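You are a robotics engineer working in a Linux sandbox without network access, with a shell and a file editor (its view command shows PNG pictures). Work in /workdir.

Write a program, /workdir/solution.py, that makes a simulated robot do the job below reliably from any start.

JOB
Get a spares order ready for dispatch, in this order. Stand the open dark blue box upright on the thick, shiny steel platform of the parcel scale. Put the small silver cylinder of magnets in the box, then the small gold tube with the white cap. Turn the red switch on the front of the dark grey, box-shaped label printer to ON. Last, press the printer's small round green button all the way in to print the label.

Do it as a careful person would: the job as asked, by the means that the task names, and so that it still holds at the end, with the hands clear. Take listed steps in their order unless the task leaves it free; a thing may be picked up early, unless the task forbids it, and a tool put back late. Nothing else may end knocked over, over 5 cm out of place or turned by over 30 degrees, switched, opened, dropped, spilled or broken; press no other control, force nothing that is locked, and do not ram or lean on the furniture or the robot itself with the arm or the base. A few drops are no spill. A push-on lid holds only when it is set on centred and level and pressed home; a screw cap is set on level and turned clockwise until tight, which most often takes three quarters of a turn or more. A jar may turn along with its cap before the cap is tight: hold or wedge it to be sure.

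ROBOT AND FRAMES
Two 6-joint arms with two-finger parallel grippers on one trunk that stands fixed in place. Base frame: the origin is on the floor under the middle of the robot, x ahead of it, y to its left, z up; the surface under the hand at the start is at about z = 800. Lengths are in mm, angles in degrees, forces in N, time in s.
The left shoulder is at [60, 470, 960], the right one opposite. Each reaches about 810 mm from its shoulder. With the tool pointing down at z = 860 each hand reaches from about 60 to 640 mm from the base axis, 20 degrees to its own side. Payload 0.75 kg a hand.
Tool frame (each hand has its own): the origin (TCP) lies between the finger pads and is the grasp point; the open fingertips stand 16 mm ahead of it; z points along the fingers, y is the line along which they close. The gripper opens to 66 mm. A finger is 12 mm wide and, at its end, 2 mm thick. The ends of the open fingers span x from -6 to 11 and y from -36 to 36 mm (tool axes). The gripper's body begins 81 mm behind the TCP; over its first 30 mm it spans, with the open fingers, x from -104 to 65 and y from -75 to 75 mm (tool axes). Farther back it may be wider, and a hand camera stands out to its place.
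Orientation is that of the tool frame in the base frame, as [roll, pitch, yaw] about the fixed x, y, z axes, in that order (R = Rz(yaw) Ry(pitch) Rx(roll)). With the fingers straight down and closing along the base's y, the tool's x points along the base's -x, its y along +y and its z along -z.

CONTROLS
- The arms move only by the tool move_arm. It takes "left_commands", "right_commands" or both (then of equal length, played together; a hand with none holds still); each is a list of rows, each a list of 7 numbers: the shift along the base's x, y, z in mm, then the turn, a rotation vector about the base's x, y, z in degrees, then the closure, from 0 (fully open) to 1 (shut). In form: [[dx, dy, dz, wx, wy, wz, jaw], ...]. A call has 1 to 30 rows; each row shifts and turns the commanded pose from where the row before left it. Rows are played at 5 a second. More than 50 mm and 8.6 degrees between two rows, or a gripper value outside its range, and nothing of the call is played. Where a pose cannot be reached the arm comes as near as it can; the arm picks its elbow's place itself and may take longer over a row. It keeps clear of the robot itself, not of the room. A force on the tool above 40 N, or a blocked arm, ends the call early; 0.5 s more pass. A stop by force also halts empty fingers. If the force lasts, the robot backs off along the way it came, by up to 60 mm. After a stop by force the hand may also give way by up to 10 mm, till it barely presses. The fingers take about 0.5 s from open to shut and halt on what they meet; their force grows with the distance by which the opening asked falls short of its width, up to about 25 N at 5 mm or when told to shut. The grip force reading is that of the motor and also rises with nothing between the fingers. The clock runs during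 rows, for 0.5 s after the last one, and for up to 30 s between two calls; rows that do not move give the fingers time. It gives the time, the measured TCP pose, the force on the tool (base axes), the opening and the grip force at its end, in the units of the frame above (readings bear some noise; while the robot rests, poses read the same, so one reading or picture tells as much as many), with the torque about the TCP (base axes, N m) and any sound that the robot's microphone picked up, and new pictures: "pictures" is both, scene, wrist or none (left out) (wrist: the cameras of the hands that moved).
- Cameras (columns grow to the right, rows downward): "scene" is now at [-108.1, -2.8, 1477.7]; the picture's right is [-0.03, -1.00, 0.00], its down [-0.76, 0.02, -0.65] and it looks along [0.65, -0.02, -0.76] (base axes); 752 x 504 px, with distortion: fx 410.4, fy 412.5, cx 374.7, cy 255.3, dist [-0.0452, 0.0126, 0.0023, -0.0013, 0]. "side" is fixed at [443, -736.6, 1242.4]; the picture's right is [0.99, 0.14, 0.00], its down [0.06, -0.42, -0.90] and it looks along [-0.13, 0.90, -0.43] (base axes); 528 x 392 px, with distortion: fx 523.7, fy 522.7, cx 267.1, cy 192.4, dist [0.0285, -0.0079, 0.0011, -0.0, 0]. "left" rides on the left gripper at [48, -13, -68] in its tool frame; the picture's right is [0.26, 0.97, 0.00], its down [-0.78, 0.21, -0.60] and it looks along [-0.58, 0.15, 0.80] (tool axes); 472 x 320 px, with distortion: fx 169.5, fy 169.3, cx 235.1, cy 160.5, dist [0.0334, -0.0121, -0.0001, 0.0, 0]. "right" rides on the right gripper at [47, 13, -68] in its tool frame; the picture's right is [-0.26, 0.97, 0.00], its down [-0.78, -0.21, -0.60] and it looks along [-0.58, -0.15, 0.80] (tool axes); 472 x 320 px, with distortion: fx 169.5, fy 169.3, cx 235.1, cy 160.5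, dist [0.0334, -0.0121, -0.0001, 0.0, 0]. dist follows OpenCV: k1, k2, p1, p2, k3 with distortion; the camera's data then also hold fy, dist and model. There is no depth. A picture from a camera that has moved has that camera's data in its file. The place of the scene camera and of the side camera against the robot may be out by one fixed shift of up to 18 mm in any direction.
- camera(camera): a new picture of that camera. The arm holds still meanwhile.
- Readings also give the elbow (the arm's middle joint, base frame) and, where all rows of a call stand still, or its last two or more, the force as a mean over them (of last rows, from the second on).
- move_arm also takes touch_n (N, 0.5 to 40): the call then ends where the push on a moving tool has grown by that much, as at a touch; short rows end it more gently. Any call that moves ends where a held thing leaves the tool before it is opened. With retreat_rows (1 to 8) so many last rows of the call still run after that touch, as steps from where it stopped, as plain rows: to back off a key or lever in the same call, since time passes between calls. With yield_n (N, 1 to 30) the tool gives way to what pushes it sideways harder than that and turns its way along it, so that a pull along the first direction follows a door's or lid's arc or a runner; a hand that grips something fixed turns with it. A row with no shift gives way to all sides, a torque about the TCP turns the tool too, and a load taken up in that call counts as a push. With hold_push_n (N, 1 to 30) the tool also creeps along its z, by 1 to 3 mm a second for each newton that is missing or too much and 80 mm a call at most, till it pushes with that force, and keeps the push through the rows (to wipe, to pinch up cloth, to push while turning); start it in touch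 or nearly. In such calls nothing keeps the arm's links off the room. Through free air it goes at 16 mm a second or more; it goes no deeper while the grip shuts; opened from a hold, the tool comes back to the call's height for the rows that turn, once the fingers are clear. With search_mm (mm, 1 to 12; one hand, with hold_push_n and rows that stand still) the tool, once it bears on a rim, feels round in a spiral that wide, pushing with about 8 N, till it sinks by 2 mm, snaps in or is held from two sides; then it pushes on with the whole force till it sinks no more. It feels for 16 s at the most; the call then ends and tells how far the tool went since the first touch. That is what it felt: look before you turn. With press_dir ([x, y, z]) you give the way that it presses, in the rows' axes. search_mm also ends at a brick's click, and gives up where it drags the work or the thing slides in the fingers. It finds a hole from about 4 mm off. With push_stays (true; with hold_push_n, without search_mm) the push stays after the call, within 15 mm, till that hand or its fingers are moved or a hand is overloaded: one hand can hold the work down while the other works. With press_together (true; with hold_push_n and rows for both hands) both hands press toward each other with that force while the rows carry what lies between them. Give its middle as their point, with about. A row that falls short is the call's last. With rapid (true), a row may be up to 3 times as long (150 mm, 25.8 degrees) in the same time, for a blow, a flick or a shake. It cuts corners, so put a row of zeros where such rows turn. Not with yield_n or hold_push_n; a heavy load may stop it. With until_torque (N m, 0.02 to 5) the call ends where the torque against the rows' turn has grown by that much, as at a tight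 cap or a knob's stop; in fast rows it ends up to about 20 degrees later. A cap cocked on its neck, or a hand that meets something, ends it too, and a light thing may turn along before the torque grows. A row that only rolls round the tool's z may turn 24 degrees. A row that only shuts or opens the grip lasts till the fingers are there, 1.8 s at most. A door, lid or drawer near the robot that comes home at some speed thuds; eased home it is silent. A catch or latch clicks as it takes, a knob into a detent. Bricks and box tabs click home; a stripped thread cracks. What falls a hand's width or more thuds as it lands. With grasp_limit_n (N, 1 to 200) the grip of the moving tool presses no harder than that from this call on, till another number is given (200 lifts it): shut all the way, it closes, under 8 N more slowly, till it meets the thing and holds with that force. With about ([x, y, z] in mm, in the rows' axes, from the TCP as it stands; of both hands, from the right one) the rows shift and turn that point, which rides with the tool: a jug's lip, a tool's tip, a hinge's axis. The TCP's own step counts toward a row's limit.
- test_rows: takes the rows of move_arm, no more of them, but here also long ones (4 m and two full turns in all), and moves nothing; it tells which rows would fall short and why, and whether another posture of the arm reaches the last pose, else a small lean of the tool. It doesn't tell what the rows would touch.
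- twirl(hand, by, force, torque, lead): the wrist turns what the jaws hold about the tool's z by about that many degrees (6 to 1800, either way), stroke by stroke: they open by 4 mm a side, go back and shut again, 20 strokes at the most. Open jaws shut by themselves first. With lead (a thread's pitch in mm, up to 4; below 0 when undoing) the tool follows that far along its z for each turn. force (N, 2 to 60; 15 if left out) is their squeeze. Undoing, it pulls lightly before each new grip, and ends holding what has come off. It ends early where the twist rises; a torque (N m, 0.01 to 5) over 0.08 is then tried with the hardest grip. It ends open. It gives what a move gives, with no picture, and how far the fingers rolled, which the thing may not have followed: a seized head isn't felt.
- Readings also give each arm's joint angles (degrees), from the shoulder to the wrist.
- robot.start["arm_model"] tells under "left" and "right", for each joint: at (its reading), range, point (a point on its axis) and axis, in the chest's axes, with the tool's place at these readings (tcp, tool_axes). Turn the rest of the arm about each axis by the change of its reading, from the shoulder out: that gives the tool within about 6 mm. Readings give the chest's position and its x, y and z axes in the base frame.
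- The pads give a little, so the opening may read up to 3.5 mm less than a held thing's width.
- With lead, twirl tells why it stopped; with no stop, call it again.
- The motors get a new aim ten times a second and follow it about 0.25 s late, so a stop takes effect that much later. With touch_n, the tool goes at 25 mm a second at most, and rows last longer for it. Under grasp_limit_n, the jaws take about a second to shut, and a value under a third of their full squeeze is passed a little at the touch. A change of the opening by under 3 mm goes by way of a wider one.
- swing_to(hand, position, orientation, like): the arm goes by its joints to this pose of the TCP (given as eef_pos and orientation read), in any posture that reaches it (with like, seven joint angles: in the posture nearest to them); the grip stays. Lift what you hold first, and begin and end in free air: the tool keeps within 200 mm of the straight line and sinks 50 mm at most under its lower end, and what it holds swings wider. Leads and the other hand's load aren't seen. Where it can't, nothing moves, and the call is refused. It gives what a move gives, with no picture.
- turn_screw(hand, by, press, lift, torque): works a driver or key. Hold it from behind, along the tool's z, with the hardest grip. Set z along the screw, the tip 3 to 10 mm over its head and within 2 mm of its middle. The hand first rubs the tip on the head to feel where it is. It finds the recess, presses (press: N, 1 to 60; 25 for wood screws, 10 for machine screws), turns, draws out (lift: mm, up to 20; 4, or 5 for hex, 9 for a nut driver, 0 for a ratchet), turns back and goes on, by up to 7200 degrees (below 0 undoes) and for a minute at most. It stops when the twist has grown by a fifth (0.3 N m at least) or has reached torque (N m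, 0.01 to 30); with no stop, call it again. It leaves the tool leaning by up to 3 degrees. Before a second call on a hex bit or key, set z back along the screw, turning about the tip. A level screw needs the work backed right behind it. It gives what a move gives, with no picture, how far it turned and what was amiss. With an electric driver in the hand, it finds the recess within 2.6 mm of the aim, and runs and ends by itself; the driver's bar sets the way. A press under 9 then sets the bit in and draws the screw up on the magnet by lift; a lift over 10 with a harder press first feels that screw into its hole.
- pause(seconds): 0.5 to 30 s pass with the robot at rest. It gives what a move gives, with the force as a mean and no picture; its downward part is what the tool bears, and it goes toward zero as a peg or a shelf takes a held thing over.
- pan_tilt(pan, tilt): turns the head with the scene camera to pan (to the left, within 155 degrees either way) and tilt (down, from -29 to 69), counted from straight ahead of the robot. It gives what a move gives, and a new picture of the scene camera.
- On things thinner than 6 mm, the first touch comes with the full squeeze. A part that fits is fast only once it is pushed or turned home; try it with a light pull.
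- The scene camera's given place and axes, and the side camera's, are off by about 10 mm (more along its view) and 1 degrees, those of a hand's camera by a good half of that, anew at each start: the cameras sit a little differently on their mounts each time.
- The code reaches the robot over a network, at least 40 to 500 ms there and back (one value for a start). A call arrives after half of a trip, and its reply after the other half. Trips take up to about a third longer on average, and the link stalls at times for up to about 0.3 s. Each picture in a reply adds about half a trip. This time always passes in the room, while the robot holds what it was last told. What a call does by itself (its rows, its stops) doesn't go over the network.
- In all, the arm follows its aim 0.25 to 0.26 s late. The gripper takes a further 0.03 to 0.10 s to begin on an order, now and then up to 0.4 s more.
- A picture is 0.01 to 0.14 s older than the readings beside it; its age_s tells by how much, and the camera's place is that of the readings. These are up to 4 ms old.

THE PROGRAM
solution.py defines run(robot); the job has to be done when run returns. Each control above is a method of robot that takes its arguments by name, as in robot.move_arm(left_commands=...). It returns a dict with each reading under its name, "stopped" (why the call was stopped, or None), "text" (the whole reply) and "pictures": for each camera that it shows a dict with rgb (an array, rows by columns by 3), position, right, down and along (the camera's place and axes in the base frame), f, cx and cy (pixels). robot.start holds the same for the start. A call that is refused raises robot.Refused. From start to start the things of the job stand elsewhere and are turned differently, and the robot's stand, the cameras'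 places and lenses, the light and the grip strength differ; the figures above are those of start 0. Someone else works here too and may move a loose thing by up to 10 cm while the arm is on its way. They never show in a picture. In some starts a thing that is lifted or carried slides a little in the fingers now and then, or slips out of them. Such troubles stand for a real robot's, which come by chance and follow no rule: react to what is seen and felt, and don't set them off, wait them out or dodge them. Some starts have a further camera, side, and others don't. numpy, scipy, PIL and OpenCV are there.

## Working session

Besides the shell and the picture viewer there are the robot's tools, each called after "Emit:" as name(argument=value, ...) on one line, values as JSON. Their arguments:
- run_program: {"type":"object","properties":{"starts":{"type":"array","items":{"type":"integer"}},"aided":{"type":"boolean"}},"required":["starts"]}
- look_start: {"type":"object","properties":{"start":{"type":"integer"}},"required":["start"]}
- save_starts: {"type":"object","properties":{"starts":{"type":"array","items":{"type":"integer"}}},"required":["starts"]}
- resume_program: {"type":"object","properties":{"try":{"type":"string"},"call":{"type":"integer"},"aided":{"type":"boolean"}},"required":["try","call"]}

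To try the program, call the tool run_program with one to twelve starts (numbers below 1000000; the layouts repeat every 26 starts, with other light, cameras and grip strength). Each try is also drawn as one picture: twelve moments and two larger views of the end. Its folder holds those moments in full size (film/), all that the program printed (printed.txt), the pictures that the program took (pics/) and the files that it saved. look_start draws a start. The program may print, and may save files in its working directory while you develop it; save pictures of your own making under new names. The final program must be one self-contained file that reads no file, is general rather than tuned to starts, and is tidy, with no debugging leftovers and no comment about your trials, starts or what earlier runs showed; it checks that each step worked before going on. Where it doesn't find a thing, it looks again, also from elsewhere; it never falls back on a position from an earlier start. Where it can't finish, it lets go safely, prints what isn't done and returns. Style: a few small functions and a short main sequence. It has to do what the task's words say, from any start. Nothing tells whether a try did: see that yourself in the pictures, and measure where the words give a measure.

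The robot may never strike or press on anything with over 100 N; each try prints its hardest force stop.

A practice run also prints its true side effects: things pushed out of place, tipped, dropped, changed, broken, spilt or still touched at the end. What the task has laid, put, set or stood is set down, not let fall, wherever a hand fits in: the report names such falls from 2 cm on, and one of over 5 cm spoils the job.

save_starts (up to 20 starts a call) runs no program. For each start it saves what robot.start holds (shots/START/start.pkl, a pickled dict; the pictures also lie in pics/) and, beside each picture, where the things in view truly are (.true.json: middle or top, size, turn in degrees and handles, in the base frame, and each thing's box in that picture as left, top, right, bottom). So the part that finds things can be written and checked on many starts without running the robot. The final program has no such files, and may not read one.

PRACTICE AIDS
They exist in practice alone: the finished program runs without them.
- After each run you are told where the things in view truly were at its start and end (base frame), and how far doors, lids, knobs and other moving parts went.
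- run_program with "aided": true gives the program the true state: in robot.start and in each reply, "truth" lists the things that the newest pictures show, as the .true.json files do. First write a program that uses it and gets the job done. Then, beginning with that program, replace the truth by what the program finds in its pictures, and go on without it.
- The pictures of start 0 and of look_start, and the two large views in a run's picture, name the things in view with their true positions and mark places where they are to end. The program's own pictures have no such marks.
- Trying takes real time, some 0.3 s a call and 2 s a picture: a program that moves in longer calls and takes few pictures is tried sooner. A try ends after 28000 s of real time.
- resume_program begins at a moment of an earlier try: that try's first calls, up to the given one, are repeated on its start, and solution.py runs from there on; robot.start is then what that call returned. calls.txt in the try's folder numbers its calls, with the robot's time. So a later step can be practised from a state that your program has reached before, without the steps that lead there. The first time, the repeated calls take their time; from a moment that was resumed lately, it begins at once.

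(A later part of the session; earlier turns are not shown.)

```bash
cd /workdir && sed -n 1,420p solution.py
```

```text
"""Pack a spares order on the parcel scale, switch the label printer on and print the label.

The head camera finds the things roughly. A hand's own camera guides the last stretch, since the
arms' readings are off. Lengths are in mm, angles in degrees, forces in N.
"""
import contextlib
import itertools
from collections import deque, namedtuple
from operator import itemgetter

import cv2
import numpy as np
from numpy.linalg import norm
from scipy.ndimage import map_coordinates
from scipy.spatial.transform import Rotation

UP = np.array([0.0, 0.0, 1.0])
BENCH = 800.0
PLATFORM_TOP = BENCH + 59
BOX_FLOOR = PLATFORM_TOP + 4
HALF = {'box': (70, 50, 22.5), 'magnets': (9, 9, 20), 'tube': (8, 8, 25),
        'platform': (148, 168, 0), 'plate': (0, 39, 39), 'button': (5, 11, 11)}
HELD_WIDTH = {'box': (0.9, 6), 'magnets': (14.5, 20), 'tube': (13, 18)}
OPENING = {'box': 30, 'magnets': 42, 'tube': 42}
SWITCH_HEIGHT = BENCH + 75
KNOB_FRONT = np.array([-26, 0, 0])      # from the middle of the yellow plate behind the switch
BUTTON = np.array([-12, -122, -15])     # likewise
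ON = 45                                 # where the switch then points, clockwise from straight up
WIDE_OPEN = 66
REACH = 576                             # shoulder to wrist; a straighter arm reads false forces
HAND_LENGTH = 200                       # wrist to grasp point
HANGING = [12, -25, 0, 113, 0, 91, 12]  # postures of the right arm
FLIPPED = [35, 0, 0, 110, 60, -40, -40]
RATING = itemgetter(0)                  # of a (rating, choice) pair


class Setback(Exception):
    """A step did not go as planned."""


class Unseen(Setback):
    """The thing is not in the pictures."""


class NoGrasp(Setback):
    """This arm has no way to take the thing."""


# ---------------------------------------------------------------- geometry

def turn(axes, angles):
    return Rotation.from_euler(axes, angles, degrees=True)


def tool(yaw=0, tilt=0, bank=0):
    """Fingers down, then swung sideways by bank and out by tilt toward the heading yaw."""
    return turn('xyz', [bank, 180 - tilt, yaw])


def wrap(angle, period=360):
    return (angle + period / 2) % period - period / 2


def heading(vector):
    return np.degrees(np.arctan2(vector[1], vector[0]))


class Solid(namedtuple('Solid', 'pos yaw half lean', defaults=[(0, 0)])):
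    """A block or rod: its middle, turn about the vertical, half sizes and seeming roll and pitch."""

    def at(self, offset):
        return self.pos + turn('z', self.yaw).apply(offset)

    def gap(self, points, axes=3):
        """How far outside each point lies; with two axes, as seen from above."""
        return (abs(turn('z', -self.yaw).apply(points - self.pos)) - self.half)[..., :axes].max(axis=-1)


class Grasp(namedtuple('Grasp', 'offset yaw tilt bank', defaults=[0])):
    """The place and turn of a hand against the thing that it holds."""

    def pose(self, thing, height=0):
        return thing.at(self.offset) + height * UP, tool(thing.yaw + self.yaw, self.tilt, self.bank)


def apart(point, others):
    return all(norm(point - other) > 25 for other in others)


def block(half, n=2):
    return np.array(list(itertools.product(np.linspace(-1, 1, n), repeat=3))) * half


def rod(half):
    rims = [(end, np.cos(a), np.sin(a)) for end in (-1, 1) for a in np.arange(16) * np.pi / 8]
    return np.roll(rims, np.argmax(abs(half - np.median(half))), axis=1) * half


def fingers(width):
    """Points on each of the two fingers, in the tool's frame."""
    one = np.array([(x, width / 2 + y, 16 - back) for back in (0, 10, 20, 35, 50, 70)
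                    for x in (-6 - 0.4 * back, 0, 6 + 0.35 * back) for y in (0, 3 + 0.35 * back)])
    return np.array([one, one * (1, -1, 1)])


def hand(width):
    body = list(itertools.product((-104, -50, 0, 40), (-75, -25, 25, 75), [-81]))
    camera = [(x, y, z) for x, z in ((45, -50), (65, -68)) for y in (-25, 0, 25)]
    return np.vstack([*fingers(width), body, camera])


# ---------------------------------------------------------------- pictures

def ramp(x, low, high):
    return np.clip((x - low) / (high - low), 0, 1)


def blur(image, sigma):
    return cv2.GaussianBlur(image, (0, 0), sigma)


def morph(image, operation, *size):
    """With one size the kernel is a disc, with two a bar."""
    kernel = np.ones(size) if size[1:] else cv2.getStructuringElement(cv2.MORPH_ELLIPSE, (int(size[0]) | 1,) * 2)
    return cv2.morphologyEx(image, operation, kernel)


def specks(image, reach):
    """What stands out in an image without stretching that far both ways along any line."""
    y, x = np.mgrid[-reach:reach + 1, -reach:reach + 1]
    bars = [(abs(x * np.sin(a) - y * np.cos(a)) <= 0.5) & (np.hypot(x, y) <= reach)
            for a in np.radians(range(0, 180, 15))]
    return np.min([cv2.morphologyEx(image, cv2.MORPH_TOPHAT, np.uint8(bar)) for bar in bars], axis=0)


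def sample(image, pixels):
    return map_coordinates(image, [pixels[..., 1], pixels[..., 0]], order=1)


def paint(size, pixels):
    """The mask of the convex hull of some pixels."""
    return cv2.fillConvexPoly(np.zeros(size, np.uint8), cv2.convexHull(np.int32(16 * pixels)), 1, shift=4)


def blobs(mask, least):
    """The middles of a mask's patches, the largest first."""
    _, _, stats, middles = cv2.connectedComponentsWithStats(np.uint8(mask))
    return [middles[i] for i in np.argsort(-stats[:, 4]) if i and stats[i, 4] >= least]


def peaks(image, size):
    """The middles of an image's bright spots of about this radius, the brightest first."""
    spots = blur(image, size)
    rows, columns = np.nonzero((spots == morph(spots, cv2.MORPH_DILATE, 5 * size)) & (spots > 0.12))
    return np.c_[columns, rows][np.argsort(-spots[rows, columns])]


class View:
    """A picture as maps of brightness and of log colour ratios, with its camera."""

    def __init__(self, picture, shift=(0, 0, 0), hiding=()):
        self.axes = np.array([picture[k] for k in ('right', 'down', 'along')])
        self.pos = picture['position'] + np.dot(shift, self.axes)
        self.lens = np.array([[picture['f'], 0, picture['cx']], [0, picture['fy'], picture['cy']], [0, 0, 1]])
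        self.dist = np.float64(picture['dist'])
        r, g, b = np.log(blur(np.float32(picture['rgb']), 0.8) + 8).transpose(2, 0, 1)
        self.light, self.red, self.blue = np.exp(g), r - g, b - g
        self.warm = r - b - np.percentile((r - b)[g >= np.percentile(g, 60)], 25)  # zero on the bench
        self.clear = np.ones_like(g)
        for points in hiding:
            self.clear[self.mask(points)] = 0
        self.clear = morph(self.clear, cv2.MORPH_ERODE, 5, 5)

    def pixels(self, points):
        c = (points - self.pos) @ self.axes.T
        flat = c[..., :2] / np.maximum(c[..., 2:], 5)
        r2 = np.minimum((flat ** 2).sum(axis=-1, keepdims=True), 3)
        return flat * (1 + self.dist[0] * r2 + self.dist[1] * r2 ** 2) @ self.lens[:2, :2] + self.lens[:2, 2]

    def mask(self, points):
        return paint(self.light.shape, self.pixels(points)) > 0

    def on_plane(self, pixel, point, normal=UP):
        ray = np.append(cv2.undistortPoints(np.float64([pixel]), self.lens, self.dist), 1) @ self.axes
        return self.pos + ray * ((point - self.pos) @ normal) / (ray @ normal)

    def scale(self, point):
        return self.lens[0, 0] / max((point - self.pos) @ self.axes[2], 40)


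def maximise(score, spread):
    """Cross-entropy search round zero, with a slight liking for small values."""
    rng, mean, cov = np.random.default_rng(0), np.zeros(len(spread)), np.eye(len(spread))
    for _ in range(20):
        x = rng.multivariate_normal(mean, cov, 150)
        top = x[np.argsort(0.002 * (x ** 2).sum(axis=1) - score(x * spread))[:20]]
        cov = 0.4 * cov + 0.6 * (top - mean).T @ (top - mean) / len(top)
        mean = top.mean(axis=0)
    return mean * spread


def fit(view, cue, shape, guess, spread, recentre=True):
    """Shift and turn a solid till its silhouette covers a patch of the cue: (overlap, solid)."""
    window = np.clip(view.pixels(guess.pos + block(np.add(max(guess.half), spread[:3]))), 0, cue.shape[::-1])
    corner, zoom = window.min(axis=0), 160 / (np.ptp(window, axis=0) + 1)
    patch, clear = (cv2.warpAffine(image, np.c_[np.diag(zoom), -zoom * corner], (160, 160))
                    for image in (cue * view.clear, view.clear))
    gain, points = 2 * patch - clear, shape(guess.half)

    def silhouettes(x):
        axes = turn('xyz', x[:, 3:] + [0, 0, guess.yaw]).as_matrix()
        pixels = view.pixels(guess.pos + x[:, None, :3] + points @ axes.transpose(0, 2, 1))
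        return [paint(patch.shape, p) for p in (pixels - corner) * zoom]

    area = silhouettes(np.zeros((1, 6)))[0].sum() + 1.0
    change = maximise(lambda x: [np.vdot(gain, mask) / area for mask in silhouettes(x)], spread)
    found = Solid(guess.pos + change[:3], guess.yaw + change[5], guess.half, tuple(change[3:5]))
    if recentre and norm(change[:3]) > max(spread[:3]):
        return fit(view, cue, shape, found, spread, recentre=False)
    inside = silhouettes(change[None])[0]
    around = cv2.dilate(inside, np.ones((21, 21))) - inside
    overlap = np.vdot(patch, inside) / (np.vdot(clear, inside) + np.vdot(patch, around) + 0.05 * area)
    return overlap, found


def best(rated, least=-np.inf):
    rating, choice = max(rated, key=RATING, default=(least, None))
    return choice if rating > least else None


def darkness(view):
    return ramp(view.light, 130, 50) * ramp(view.blue, 0.17, 0.07)


def blueness(view):
    return ramp(view.blue, 0.03, 0.17)


def camera_shift(view, pos, rot, dark):
    """How far a hand camera sits from its given place, told by the edges of the open fingers."""
    tip = np.array([(-16.5, 36.6, -14), (-5.75, 33, 16), (5.75, 33, 16), (10.2, 47.5, -9)])
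    tips = pos + np.array([tip, tip[::-1] * (1, -1, 1)]) @ rot.as_matrix().T
    points = np.linspace(tips[:, :-1], tips[:, 1:], 10)[1:-1]
    along = np.diff(view.pixels(tips), axis=1)
    inward = along[..., ::-1] * (-1, 1) / norm(along, axis=2, keepdims=True)

    def contrast(shifts):
        pixels = view.pixels(points - (shifts @ view.axes)[:, None, None, None])
        steps = [sample(dark, pixels + k * inward) - sample(dark, pixels - k * inward) for k in (1, 2, 4, 8)]
        return np.mean(steps, axis=(0, 2, 3, 4))

    return maximise(contrast, (7, 7, 10))


# ---------------------------------------------------------------- finding things

def find_platform(view):
    bright = ramp(view.light / np.percentile(view.light, 75), 0.35, 0.5)
    steel = ramp(view.warm, 0.02, 0.09) * ramp(view.warm, 0.4, 0.3) * bright
    cue = np.maximum(steel, blueness(view) / 2)
    patches = cv2.erode(np.uint8(blur(steel, 1.5) > 0.6), np.ones((15, 15)))
    places = [view.on_plane(p, PLATFORM_TOP * UP) for p in blobs(patches, 500)]
    return best([fit(view, cue, block, Solid(p, 0, HALF['platform']), (35, 35, 0.2, 0.3, 0.3, 8))
                 for p in places if 300 < p[0] < 900 and -50 < p[1] < 600], 0.5)


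def find_printer(view):
    """The plate of that red switch which has a green button beside it."""
    knobs = [view.on_plane(p, SWITCH_HEIGHT * UP) for p in blobs(view.red > 0.55, 30)]
    buttons = [view.on_plane(p, (SWITCH_HEIGHT + BUTTON[2]) * UP)
               for p in blobs((view.red < -0.4) & (view.blue < -0.2), 20)]
    pair = best([(-norm(button - knob - BUTTON * (0, 1, 1)), (knob, button))
                 for knob in knobs for button in buttons], -40)
    if pair:
        knob = Solid(pair[0], heading(pair[0] - pair[1]) - 90, HALF['plate'])
        return knob._replace(pos=knob.at(-KNOB_FRONT / 2))


def find_plate(view, guess):
    cue = morph(ramp(view.warm, 0.3, 0.7), cv2.MORPH_CLOSE, 9, 9)
    return best([fit(view, cue, block, guess, (25, 30, 30, 4, 3, 3))], 0.75)


def find_button(view, guess):
    cue = ramp(view.red, -0.2, -0.5) * ramp(view.blue, -0.08, -0.2)
    return best([fit(view, cue, rod, guess, (2, 15, 15, 0.1, 2, 2))], 0.55)


def pointer_angle(view, plate):
    """Where the white line on the knob points, clockwise from straight up."""
    white = ramp(view.warm, 0.7, 0.2)

    def whiteness(x):
        line = np.multiply.outer(np.linspace(4, 16, 7), turn('x', x[:, :1]).apply(UP)) + x * (0, 1, 1)
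        pixels = view.pixels(plate.at(KNOB_FRONT + line.reshape(-1, 3)))
        return sample(white, pixels).reshape(7, -1).mean(axis=0)

    return wrap(maximise(whiteness, (45, 1, 1))[0] - plate.lean[0])


def support(view, pixel, half, platform):
    """Where a thing seen at this pixel is, resting on the platform or else on the bench."""
    high = view.on_plane(pixel, (PLATFORM_TOP + half[2]) * UP)
    return high if platform.gap(high, 2) < 0 else view.on_plane(pixel, (BENCH + half[2]) * UP)


def find_box(view, platform, guess=None):
    cue, spread = blueness(view), (30, 30, 1, 2, 2, 30)
    places = [support(view, p, HALF['box'], platform) for p in blobs(cue > 0.7, 300)[:2]]
    anywhere = (fit(view, cue, block, Solid(p, yaw, HALF['box']), spread)
                for p in places if norm(p[:2]) < 900 for yaw in (0, 60, 120))
    expected = guess and best([fit(view, cue, block, guess, (20, 20, 1, 2, 2, 6))], 0.72)
    return expected or best(anywhere, 0.65)


def rod_cue(view, floor, size):
    """What tells a metal rod (size: its radius in pixels) from the bench, platform or box under it."""
    reach = int(4.4 * size) + 1
    span = 2 * reach + 1
    if floor < PLATFORM_TOP - 20:
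        metal = np.maximum(ramp(view.warm, 0, 0.15), ramp(view.light, 240, 280))
        return ramp(specks(metal * view.clear, reach), 0.08, 0.4)
    if floor < BOX_FLOOR - 2:
        beside_box = view.clear * (morph(blueness(view), cv2.MORPH_CLOSE, span, span) < 0.5)
        glints = ramp(morph(np.log(view.light), cv2.MORPH_TOPHAT, 3 * size), 0.12, 0.3)
        metal = np.maximum(glints, ramp(view.warm, 0.22, 0.35)) * beside_box
        metal = morph(morph(metal, cv2.MORPH_CLOSE, size), cv2.MORPH_OPEN, size)
    else:
        metal = morph(ramp(view.blue, 0.14, 0.04), cv2.MORPH_TOPHAT, span, span)
    return specks(metal * view.clear, reach)


def golden(view, thing):
    gold = view.warm[view.mask(thing.at(rod(thing.half)))] > 0.33
    return gold.sum() > 0.04 * gold.size


def rod_name(view, thing):
    """The tube shows gold, or from above its white cap; the top of the magnets is dark."""
    top = view.mask(thing.at(rod(thing.half)[16:]))
    around = view.mask(thing.at(rod(np.add(thing.half, 14)))) & ~top
    capped = (thing.half[2] > thing.half[0] and top.any()
              and np.median(view.light[top]) > 1.25 * np.percentile(view.light[around], 80))
    return 'tube' if capped or golden(view, thing) else 'magnets'


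def fit_rod(view, cue, name, near, pixel):
    """Standing or lying, whichever suits better; from afar the two look alike."""
    radius, _, length = HALF[name]
    lying, bonus, fits = (length, radius, radius), 0.02 if view.scale(near) > 0.6 else -0.06, []
    for yaw, half in (0, HALF[name]), (0, lying), (90, lying):
        guess = Solid(view.on_plane(pixel, near + half[2] * UP), yaw, half)
        overlap, thing = fit(view, cue, rod, guess, (10, 10, 0, 1, 1, 45 * (half == lying)))
        fits.append((overlap + bonus * (half == lying), thing))
    return max(fits, key=RATING)


def find_rods(view, name, near, allowed):
    """Rods of about this one's size at allowed places on the floor through near, the surest first."""
    size = HALF[name][0] * view.scale(near + HALF[name][2] * UP)
    cue = rod_cue(view, near[2], size)
    for _ in range(4):
        pixels = [p for p in peaks(cue, size) if allowed(view.on_plane(p, near + 15 * UP))]
        fits = [fit_rod(view, cue, name, near, p) for p in pixels[:4]]
        found = best([(rating, thing) for rating, thing in fits if allowed(thing.pos)], 0.42)
        if not found:
            return
        yield found
        cue[view.mask(found.at(rod(np.add(found.half, 4))))] = 0  # two rods may touch in the picture


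def find_rod(view, name, near, allowed):
    return next((thing for thing in find_rods(view, name, near, allowed) if rod_name(view, thing) == name), None)


def find_loose_rod(view, name, world, dismissed):
    platform, printer = world['platform'], obstacles(world)['printer']
    others = [*dismissed, *(world[k].pos for k in ('box', 'magnets') if k in world)]

    def on_bench(p):
        seen_high = view.on_plane(view.pixels(p), (PLATFORM_TOP - 15) * UP)
        return (-300 < p[0] - platform.pos[0] < 150 and abs(p[1]) < 480 and apart(p, others)
                and printer.gap(p, 2) > 30 and min(platform.gap([p, seen_high], 2)) > 2)

    def on_platform(p):
        return platform.gap(p, 2) < -5 and apart(p, others)

    middle = view.lens[:2, 2]
    return (find_rod(view, name, view.on_plane(middle, BENCH * UP), on_bench)
            or find_rod(view, name, view.on_plane(middle, PLATFORM_TOP * UP), on_platform))


def seen_in_box(view, name, box):
    """From above the tube may show no gold; then it counts as the second rod."""
    rods = list(find_rods(view, name, np.append(box.pos[:2], BOX_FLOOR), lambda p: box.gap(p, 2) < 0))
    return len(rods) > 1 or any(golden(view, thing) == (name == 'tube') for thing in rods)


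def find_again(view, name, world):
    """A closer sight of a thing that is roughly known."""
    old = world[name]
    if name == 'box':
        new = find_box(view, world['platform'], old)
    else:
        new = find_rod(view, name, old.pos - old.half[2] * UP, lambda p: norm(p - old.pos) < 70)
    if not new:
        raise Unseen(f'lost sight of the {name}')
    return new._replace(yaw=old.yaw + wrap(new.yaw - old.yaw, 180))


# ---------------------------------------------------------------- the arms

class Arm:
    def __init__(self, robot, side):
        self.robot, self.side, self.opening = robot, side, WIDE_OPEN
        self.shoulder = np.add(robot.start['chest position'], robot.start['arm_model'][side]['point'][1])
        self.home = np.array([280, 0.9 * self.shoulder[1], BENCH + 260])
        self.aim, self.dark, self.shift = tool(), 1.0, np.zeros(3)
        self.look()
```

View /workdir/runs/041_start540/film.png

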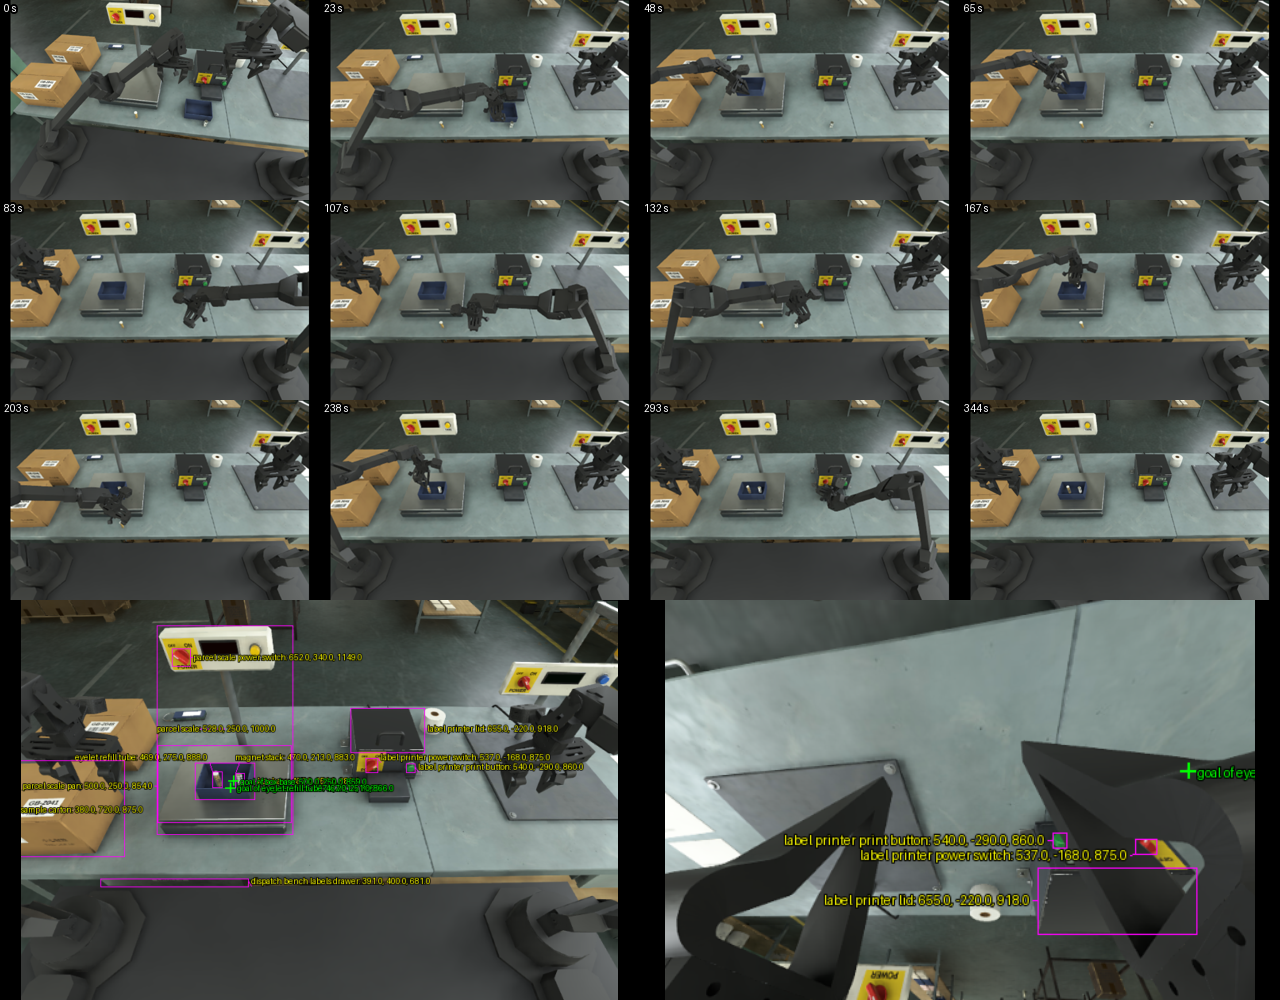

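```bash
cd /workdir && cmp solution.py runs/041_start540/solution.py && echo "same as run" && for d in runs/041_*; do echo "== $d"; cat $d/printed.txt; done; sed -n 420,895p solution.py
```

```text
same as run
== runs/041_start522
The order is packed, the printer is on and its button was pressed all the way in.
== runs/041_start523
Setback: the box moved
Setback: the box moved
The order is packed, the printer is on and its button was pressed all the way in.
== runs/041_start524
The order is packed, the printer is on and its button was pressed all the way in.
== runs/041_start527
The order is packed, the printer is on and its button was pressed all the way in.
== runs/041_start528
The order is packed, the printer is on and its button was pressed all the way in.
== runs/041_start529
The order is packed, the printer is on and its button was pressed all the way in.
== runs/041_start530
Setback: the box moved
The order is packed, the printer is on and its button was pressed all the way in.
== runs/041_start533
The order is packed, the printer is on and its button was pressed all the way in.
== runs/041_start536
Setback: the box moved
The order is packed, the printer is on and its button was pressed all the way in.
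== runs/041_start537
The order is packed, the printer is on and its button was pressed all the way in.
== runs/041_start539
The order is packed, the printer is on and its button was pressed all the way in.
== runs/041_start540
The order is packed, the printer is on and its button was pressed all the way in.

    def read(self, reply, may_stop=False):
        self.reply, self.width = reply, reply[f'{self.side}_width']
        self.pos, angles, self.force, self.torque = (
            np.array(reply[f'{self.side}_{k}']) for k in ('eef_pos', 'orientation', 'force', 'ft_torque'))
        self.rot, self.clicked = turn('xyz', angles), 'click' in reply.get('heard', '')
        if reply['stopped'] and not may_stop:
            raise Setback(reply['stopped'])

    def play(self, step, count, **options):
        """Repeat a step; true if a touch that was watched for ended it."""
        row = [*map(float, step), 1 - self.opening / WIDE_OPEN]
        for left in range(count, 0, -30):
            rows = {f'{self.side}_commands': [row] * min(left, 30)}
            self.read(self.robot.move_arm(**rows, **options), may_stop='touch_n' in options)
            if self.reply['stopped']:
                return True
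        return False

    def move(self, pos, rot=None, within=10, step=25):
        """Go straight to a pose, making up for the soft joints; the hand leans out if it is too far."""
        self.aim = self.aim if rot is None else rot
        lean = [0, min(0, self.slack(pos, self.aim)) / HAND_LENGTH, 0]
        rot = Rotation.from_rotvec(turn('z', heading(self.wrist(pos, self.aim))).apply(lean)) * self.aim
        for _ in range(8):
            gap = np.r_[pos - self.pos, (rot * self.rot.inv()).as_rotvec(degrees=True)]
            count = int(max(norm(gap[:3]) / step, norm(gap[3:]) / 6)) + 1
            self.play(gap / count, count)
            if norm(pos - self.pos) < within:
                break

    def swing(self, pos, rot, posture):
        self.aim = rot
        self.read(self.robot.swing_to(hand=self.side, position=pos.tolist(), like=posture,
                                      orientation=rot.as_euler('xyz', degrees=True).tolist()))

    def grip(self, opening):
        self.opening = opening
        self.play(np.zeros(6), 2)

    def look(self, *load):
        """The hand camera's view, without the fingers and the load (points in the tool's frame)."""
        self.play(np.zeros(6), 1, pictures='wrist')
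        picture = self.reply['pictures'][self.side]
        if self.opening == WIDE_OPEN:
            view = View(picture)
            self.dark = np.minimum(self.dark, darkness(view))
            self.shift = camera_shift(view, self.pos, self.rot, self.dark)
        return View(picture, self.shift, [self.pos + self.rot.apply(p) for p in (*fingers(self.width), *load)])

    def wrist(self, pos, rot):
        return pos - rot.apply(HAND_LENGTH * UP) - self.shoulder

    def slack(self, pos, rot):
        """How much farther out than this pose the arm reaches."""
        wrist = self.wrist(pos, rot)
        return np.sqrt(REACH ** 2 - wrist[2] ** 2) - norm(wrist[:2])

    def reaches(self, grasp, thing, spare=0):
        pos, rot = grasp.pose(thing, 65)
        roll = wrap(thing.yaw + grasp.yaw - heading(pos - self.shoulder))
        return abs(roll) < 100 and self.slack(pos, rot) > spare

    def lower(self, pos, stage):
        """Sink to pos by short stages, or till the hand or its load is felt to land."""
        for _ in range(int((self.pos[2] - pos[2]) / stage) + 12):
            height = self.pos[2]
            self.move(np.append(pos[:2], max(pos[2], height - stage)), within=np.inf)
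            if norm(self.pos - pos) < stage / 3 or (height - self.pos[2] < stage / 2 and self.force[2] > 13):
                break

    def holds(self):
        return self.opening == 0 and self.width > 0.9

    def withdraw(self):
        """Let go, and draw the fingers clear before they open wide."""
        if self.holds():
            self.grip(min(WIDE_OPEN, self.width + 20))
        back = self.rot.apply(-UP)
        self.move(self.pos + 70 * (UP if back[2] > 0.7 else back), self.rot, step=12)
        self.grip(WIDE_OPEN)

    def parked(self):
        return norm(self.pos - self.home) < 50

    def park(self):
        if not self.parked():
            self.move(np.append(self.pos[:2], max(self.pos[2], BENCH + 160)), within=25)
            self.move(self.home, tool(), step=35, within=40)


# ---------------------------------------------------------------- planning

def shifted(world, shift):
    return {name: solid._replace(pos=solid.pos + shift * (1, 1, 0)) for name, solid in world.items()}


def obstacles(world):
    platform, plate = world['platform'], world['plate']
    return {**world, 'platform': Solid(platform.at([28, 0, -30]), platform.yaw, (188, 170, 30)),
            'plate': Solid(plate.at(KNOB_FRONT / 2), plate.yaw, (13, 20, 20)),
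            'printer': Solid(plate.at([105, -52, 0]), plate.yaw, (105, 100, 75)),
            'tray': Solid(plate.at([-42, -52, -62]), plate.yaw, (43, 57, 13))}


def clearance(points, name, world):
    return np.min([solid.gap(points) for other, solid in obstacles(world).items() if other != name], axis=0)


def grasps(name, thing):
    """The ways to hold a thing, with their costs: a box by a wall, a rod across its axis."""
    if name == 'box':
        ways = itertools.product(range(4), (0, -0.2, 0.2, -0.4, 0.4), (90, -90), range(0, 33, 8))
        for wall, along, side, tilt in ways:
            out, shift = thing.half[wall % 2] - 1, along * thing.half[1 - wall % 2]
            offset = turn('z', 90 * wall).apply([out, shift, 8])
            yield tilt + abs(shift) + out / 2, Grasp(offset, 90 * wall + side, tilt)
    elif thing.half == HALF[name]:
        for yaw, tilt in itertools.product(range(0, 360, 15), (0, 8, 16)):
            yield abs(tilt - 4), Grasp((thing.half[2] - 13) * UP, yaw, tilt)
    else:
        for yaw, skew, tilt, bank in itertools.product((0, 180), (0, -20, 20), (0, 8, 16, 24), (0, -18, 18)):
            yield tilt + abs(skew) + abs(bank), Grasp((17 - thing.half[2]) * UP, yaw + skew, tilt, bank)


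def best_grasp(arm, name, world, spare=0):
    """The handiest grasp that keeps the hand clear of the other things."""
    thing, shape, rated = world[name], hand(OPENING[name]), []
    for cost, grasp in grasps(name, thing):
        if arm.reaches(grasp, thing, spare):
            pos, rot = grasp.pose(thing)
            room = clearance(pos + rot.apply(shape), name, world).min()
            roll = abs(wrap(thing.yaw + grasp.yaw - heading(pos - arm.shoulder)))
            change = np.degrees((rot * arm.rot.inv()).magnitude())
            if room > spare / 3 - 8:
                rated.append((-cost - 0.1 * (roll + change) - 4 * max(0, 20 - room), grasp))
    return best(rated)


def crossing(spot, world):
    """How nearly the way from a spot to the box leads over the tube; zero if it is well clear."""
    way = np.linspace(spot.pos, world['box'].pos)
    return max(0, 45 - world['tube'].gap(way, 2).min()) if 'tube' in world else 0


def relay_spot(left, right, name, world, grasp):
    """A free place, away from the bench's edge, where the right hand can leave a thing for the left one."""
    thing, scale_x, rated = world[name], world['platform'].pos[0], []
    for x, y, spin in itertools.product(range(-250, -60, 20), range(-140, 120, 20), range(-60, 91, 30)):
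        spot = Solid(np.array([scale_x + x, y, thing.pos[2]]), thing.yaw + spin, thing.half)
        pos, rot = grasp.pose(spot)
        body = spot.at(block(spot.half, 7))
        if right.reaches(grasp, spot, -10) and body[:, 0].min() > scale_x - 270:
            room = clearance(np.vstack([body, pos + rot.apply(hand(OPENING[name]))]), name, world).min()
            far = max(0, 40 - left.slack(spot.pos + 70 * UP, tool()))
            risk = 0.1 * abs(x + 180) + (crossing(spot, world) if name == 'magnets' else 0)
            if room > 12:
                rated.append((min(room, 60) - risk - 0.5 * far - 0.05 * abs(spin), spot))
    if not rated:
        raise Setback(f'no room to pass the {name} to the left hand')
    spots = [spot for _, spot in sorted(rated, key=RATING, reverse=True)[:200]]
    return next((spot for spot in spots if best_grasp(left, name, {**world, name: spot}, 35)), spots[0])


def overhang(world):
    return world['platform'].gap(world['box'].at(block(HALF['box'])), 2).max()


def scale_spot(arm, platform, grasp):
    """The box's place on the platform: clear of the display, and in reach for filling."""
    middle = platform.at([-25, 0, HALF['box'][2]])
    middle += np.clip(norm((middle - arm.shoulder)[:2]) - 510, 0, 45) * np.array([-0.3, 1, 0])
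    spots = [Solid(middle, platform.yaw + hand_yaw - grasp.yaw, HALF['box']) for hand_yaw in (-90, 0)]
    return max(spots, key=lambda spot: min(0, arm.slack(*grasp.pose(spot))) + abs(wrap(spot.yaw, 180)) / 9)


# ---------------------------------------------------------------- handling

def pick(arm, name, world):
    """Home in on a thing and take it. Gives the grasp, and the world as this arm finds it."""
    for height, drift in (90, 60), (65, 30), (42, 12):
        grasp, expected = best_grasp(arm, name, world), world[name]
        if not grasp:
            raise NoGrasp(f'no way to grasp the {name}')
        arm.move(*grasp.pose(expected, height), within=drift / 4)
        seen = find_again(arm.look(), name, world)
        shift = seen.at(grasp.offset) - expected.at(grasp.offset)
        if norm(shift[:2]) > drift:
            raise Setback(f'the {name} moved')
        world = {**shifted(world, shift), name: seen}
    if seen.half != expected.half:
        raise Setback(f'unsure whether the {name} stands or lies')
    pos, arm.aim = grasp.pose(seen)
    arm.grip(OPENING[name])
    arm.lower(pos, 8)
    if norm(arm.pos - pos) > 7:
        raise Setback(f'the fingers met something above the {name}')
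    arm.grip(0)
    check_hold(arm, name)
    return grasp._replace(bank=0), world


def check_hold(arm, name):
    if not HELD_WIDTH[name][0] < arm.width < HELD_WIDTH[name][1]:
        raise Setback(f'no good hold of the {name}')


def carry(arm, pos, rot):
    """Lift the load to the height of pos and go there, turning it only on the second half."""
    arm.move(np.append(arm.pos[:2], pos[2]), within=6, step=15)
    halfway = (arm.pos + pos) / 2
    arm.move(halfway, within=np.inf, step=20)
    arm.move(pos, rot, within=5, step=20)


def set_down(arm, pos, rot):
    arm.move(np.append(pos[:2], arm.pos[2]), rot, within=4)
    arm.lower(pos + 16 * UP, 10)
    arm.lower(pos - 10 * UP, 4)
    arm.withdraw()


def over_box(box, back=30, height=85):
    """From here the hand camera sees the whole box."""
    yaw = wrap(box.yaw + 60, 180) - 60
    return box._replace(yaw=yaw).at([-back, 0, height]), yaw


def put_in_box(arm, name, world, grasp):
    box, half = world['box'], world[name].half
    pos, rot = grasp.pose(Solid(np.zeros(3), 0, half))
    load = rot.inv().apply(rod(np.add(half, 2)) - pos)
    vantage, yaw = over_box(box)
    carry(arm, vantage, tool(yaw, grasp.tilt))
    for _ in range(3):
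        seen = find_again(arm.look(load), 'box', {**world, 'box': box})
        box, moved = seen, norm(seen.pos - box.pos)
        vantage, yaw = over_box(box)
        if moved < 20:
            break
        arm.move(vantage, tool(yaw, grasp.tilt))
    slot = box._replace(yaw=yaw).at([30 if name == 'magnets' else -30, 0, 0])
    slot[2] = BOX_FLOOR + half[2]
    set_down(arm, *grasp.pose(Solid(slot, yaw - grasp.yaw, half)))


def before_printer(plate):
    return plate.at([-150, -50, 100]), tool(plate.yaw, 60)


def aim_at_plate(arm, plate, offset, rot):
    """Bring the hand to a place before the switch's plate, and find the plate from there."""
    arm.move(plate.at(offset), rot, within=5)
    view = arm.look()
    seen = find_plate(view, plate)
    if not seen:
        raise Unseen('lost sight of the switch')
    return seen._replace(yaw=plate.yaw), pointer_angle(view, seen)


def aim_at_knob(arm, plate, back, roll):
    return aim_at_plate(arm, plate, KNOB_FRONT + [-back, 0, back / 5], tool(plate.yaw, 75) * turn('z', roll))


def pinch_knob(arm, plate, angle):
    """Shut the fingers on the knob's bar, short of its hub. Gives the plate as seen from close by."""
    roll = angle + plate.lean[0]
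    for back, opening in (65, WIDE_OPEN), (32, 36):
        arm.grip(opening)
        plate, _ = aim_at_knob(arm, plate, back, roll)
    for back in 5, 9, 13:
        arm.move(plate.at(KNOB_FRONT + [-back, 0, 1]), within=1.5, step=5)
        arm.grip(0)
        if 7 < arm.width < 17:
            return plate
        arm.grip(36)
    raise Setback('no good hold of the switch')


def turn_knob(arm, angle):
    """Roll the hand, going along with the knob's sideways pull, till the knob is at its stop."""
    axis, last, free = arm.rot.apply(UP), arm.pos, arm.torque
    while angle < ON + 16:
        far, clicked = angle < ON - 24, arm.clicked
        step, pull, last = 9 if far else 3, arm.pos - last, arm.pos
        arm.play(np.r_[pull, step * axis] / 2, 2)
        angle, free = angle + step, arm.torque if far else free
        if (clicked and not far) or (free - arm.torque) @ axis > 0.5:
            break
    for opening in 24, 0:  # a strained arm drags the knob back as it lets go; a fresh pinch rights it
        arm.grip(opening)
    arm.withdraw()


def aim_at_button(arm, plate):
    button = Solid(plate.at(BUTTON), plate.yaw, HALF['button'])
    for back, opening in (85, WIDE_OPEN), (45, 30):
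        arm.grip(opening)
        arm.move(button.at([-back, 0, back / 4]), tool(plate.yaw, 60), within=back / 15)
        button = find_button(arm.look(), button)
        if not button:
            raise Unseen('lost sight of the button')
        button = button._replace(yaw=plate.yaw)
    return button


def press_button(arm, button):
    """Push with the shut fingers till the button has clicked and meets its stop."""
    arm.grip(0)
    arm.move(button.at([-30, 0, 8]), within=2)
    clicked = False
    for _ in range(4):
        felt = arm.play(np.r_[button.at([3, 0, 0]) - button.pos, 0, 0, 0], 18, touch_n=14)
        clicked |= arm.clicked
        if felt and clicked:
            return
    raise Setback('the button did not go all the way in')


class Job:
    def __init__(self, robot):
        self.robot, self.left, self.right = robot, Arm(robot, 'left'), Arm(robot, 'right')
        self.arm, self.glances = self.left, deque([(0, 50), (15, 56), (-15, 56)])
        self.dismissed = []  # places of seeming rods that a hand did not find
        self.plate = None    # the switch's plate, while the right hand is at the printer

    def views(self):
        """Pictures of the bench: from the head, then from each hand."""
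        self.left.park()
        self.right.park()
        for pan, tilt in self.glances:
            yield View(self.robot.pan_tilt(pan=pan, tilt=tilt)['pictures']['scene'])
        for x, y in (330, 110), (330, -150), (490, 150), (490, 370), (420, -200):
            arm = self.left if y > 0 else self.right
            arm.move(np.array([x, y, BENCH + 220]))
            view = arm.look()
            arm.park()
            yield view

    def survey(self, *wanted):
        """Where the things are, looking on till the wanted ones are found."""
        world = {}
        for view in self.views():
            finders = {'platform': lambda: find_platform(view), 'plate': lambda: find_printer(view),
                       'box': lambda: find_box(view, world['platform']),
                       'magnets': lambda: find_loose_rod(view, 'magnets', world, self.dismissed),
                       'tube': lambda: find_loose_rod(view, 'tube', world, self.dismissed)}
            for name, find in finders.items():
                found = world.get(name) or find()
                if found:
                    world[name] = found
                elif name in ('platform', 'plate'):
                    break
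            if {'plate', *wanted} <= set(world):
                return world
        self.dismissed.clear()
        raise Unseen('could not find the ' + ', '.join({'platform', 'plate', *wanted} - set(world)))

    def let_go(self):
        """Set down what the busy hand holds, and draw the hand clear."""
        arm = self.arm
        if arm.holds() and not self.plate:
            arm.lower(np.append(arm.pos[:2], BENCH + 15), 6)
        if not arm.parked():
            arm.withdraw()
        if self.plate:
            arm.move(*before_printer(self.plate))
            arm.swing(arm.home, tool(), HANGING)
            self.plate = None

    def take(self, name, world):
        """Get a thing into the left hand, by way of the right one if it is too far off."""
        self.arm = self.left
        if best_grasp(self.left, name, world, 35) or not best_grasp(self.right, name, world, 20):
            with contextlib.suppress(NoGrasp):
                return pick(self.left, name, world)
        self.left.park()
        self.arm = self.right
        grasp, world = pick(self.right, name, world)
        spot = relay_spot(self.left, self.right, name, world, grasp)
        carry(self.right, *grasp.pose(spot, 70))
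        set_down(self.right, *grasp.pose(spot))
        world = self.survey('box', name)
        self.arm = self.left
        return pick(self.left, name, world)

    def stand_box(self, leeway=-8):
        """Stand the box on the platform, unless it is there already. Gives the world as it is then."""
        world = self.survey('box')
        if overhang(world) > leeway:
            grasp, world = self.take('box', world)
            spot = scale_spot(self.left, world['platform'], grasp)
            carry(self.left, *grasp.pose(spot, 35))
            set_down(self.left, *grasp.pose(spot))
            world = self.survey('box')
        if overhang(world) > leeway:
            raise Setback('the box is not on the platform')
        return world

    def packed(self, name, world):
        """Look into the box from above, then at a slant."""
        self.arm = self.left
        for back, height in (30, 110), (85, 95):
            vantage, yaw = over_box(world['box'], back, height)
            self.left.move(vantage, tool(yaw))
            view = self.left.look()
            if seen_in_box(view, name, find_again(view, 'box', world)):
                return True
        return False

    def pack(self, name):
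        world = self.stand_box(leeway=35)
        if name not in world:
            if self.packed(name, world):
                return
            world = self.survey('box', name)
        try:
            grasp, world = self.take(name, world)
        except (Unseen, NoGrasp):
            self.dismissed.append(world[name].pos)
            raise
        put_in_box(self.left, name, world, grasp)
        if not self.packed(name, world):
            raise Setback(f'did not see the {name} in the box')

    def face_printer(self):
        """Bring the right hand before the switch, and read the switch's angle."""
        arm = self.arm = self.right
        if not self.plate:
            self.plate = self.survey()['plate']
            arm.look()
            arm.swing(*before_printer(self.plate), FLIPPED)
        self.plate, angle = aim_at_plate(arm, self.plate, [-120, -10, 50], tool(self.plate.yaw, 62))
        return angle

    def switch_on(self):
        angle = self.face_printer()
        for tolerance in 2, 3, 4, 10:
            plate = pinch_knob(self.right, self.plate, angle)
            turn_knob(self.right, angle)
            _, angle = aim_at_knob(self.right, plate, 60, ON)
            if angle > ON - tolerance:
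                return
        raise Setback('the switch is not at ON')

    def print_label(self):
        if self.face_printer() < ON - 12:
            self.switch_on()
        press_button(self.right, aim_at_button(self.right, self.plate))

    def attempt(self, step, tries=7):
        for _ in range(tries):
            try:
                step()
                return True
            except (Setback, self.robot.Refused, ValueError, IndexError, cv2.error) as trouble:
                print(f'Setback: {trouble}')
                if step != self.let_go:
                    self.attempt(self.let_go, 3)
                    self.glances.rotate()
        return False


def run(robot):
    job = Job(robot)
    steps = {'stand the box on the scale': job.stand_box,
             'put the magnets in the box': lambda: job.pack('magnets'),
             'put the tube in the box': lambda: job.pack('tube'),
             'switch the printer on': job.switch_on,
             'press the print button': job.print_label,
             'draw the hands clear': job.let_go}
    for done, step in enumerate(steps.values()):
        if not job.attempt(step):
            print('Not done: ' + '; '.join(list(steps)[done:]))
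            return
    print('The order is packed, the printer is on and its button was pressed all the way in.')
```

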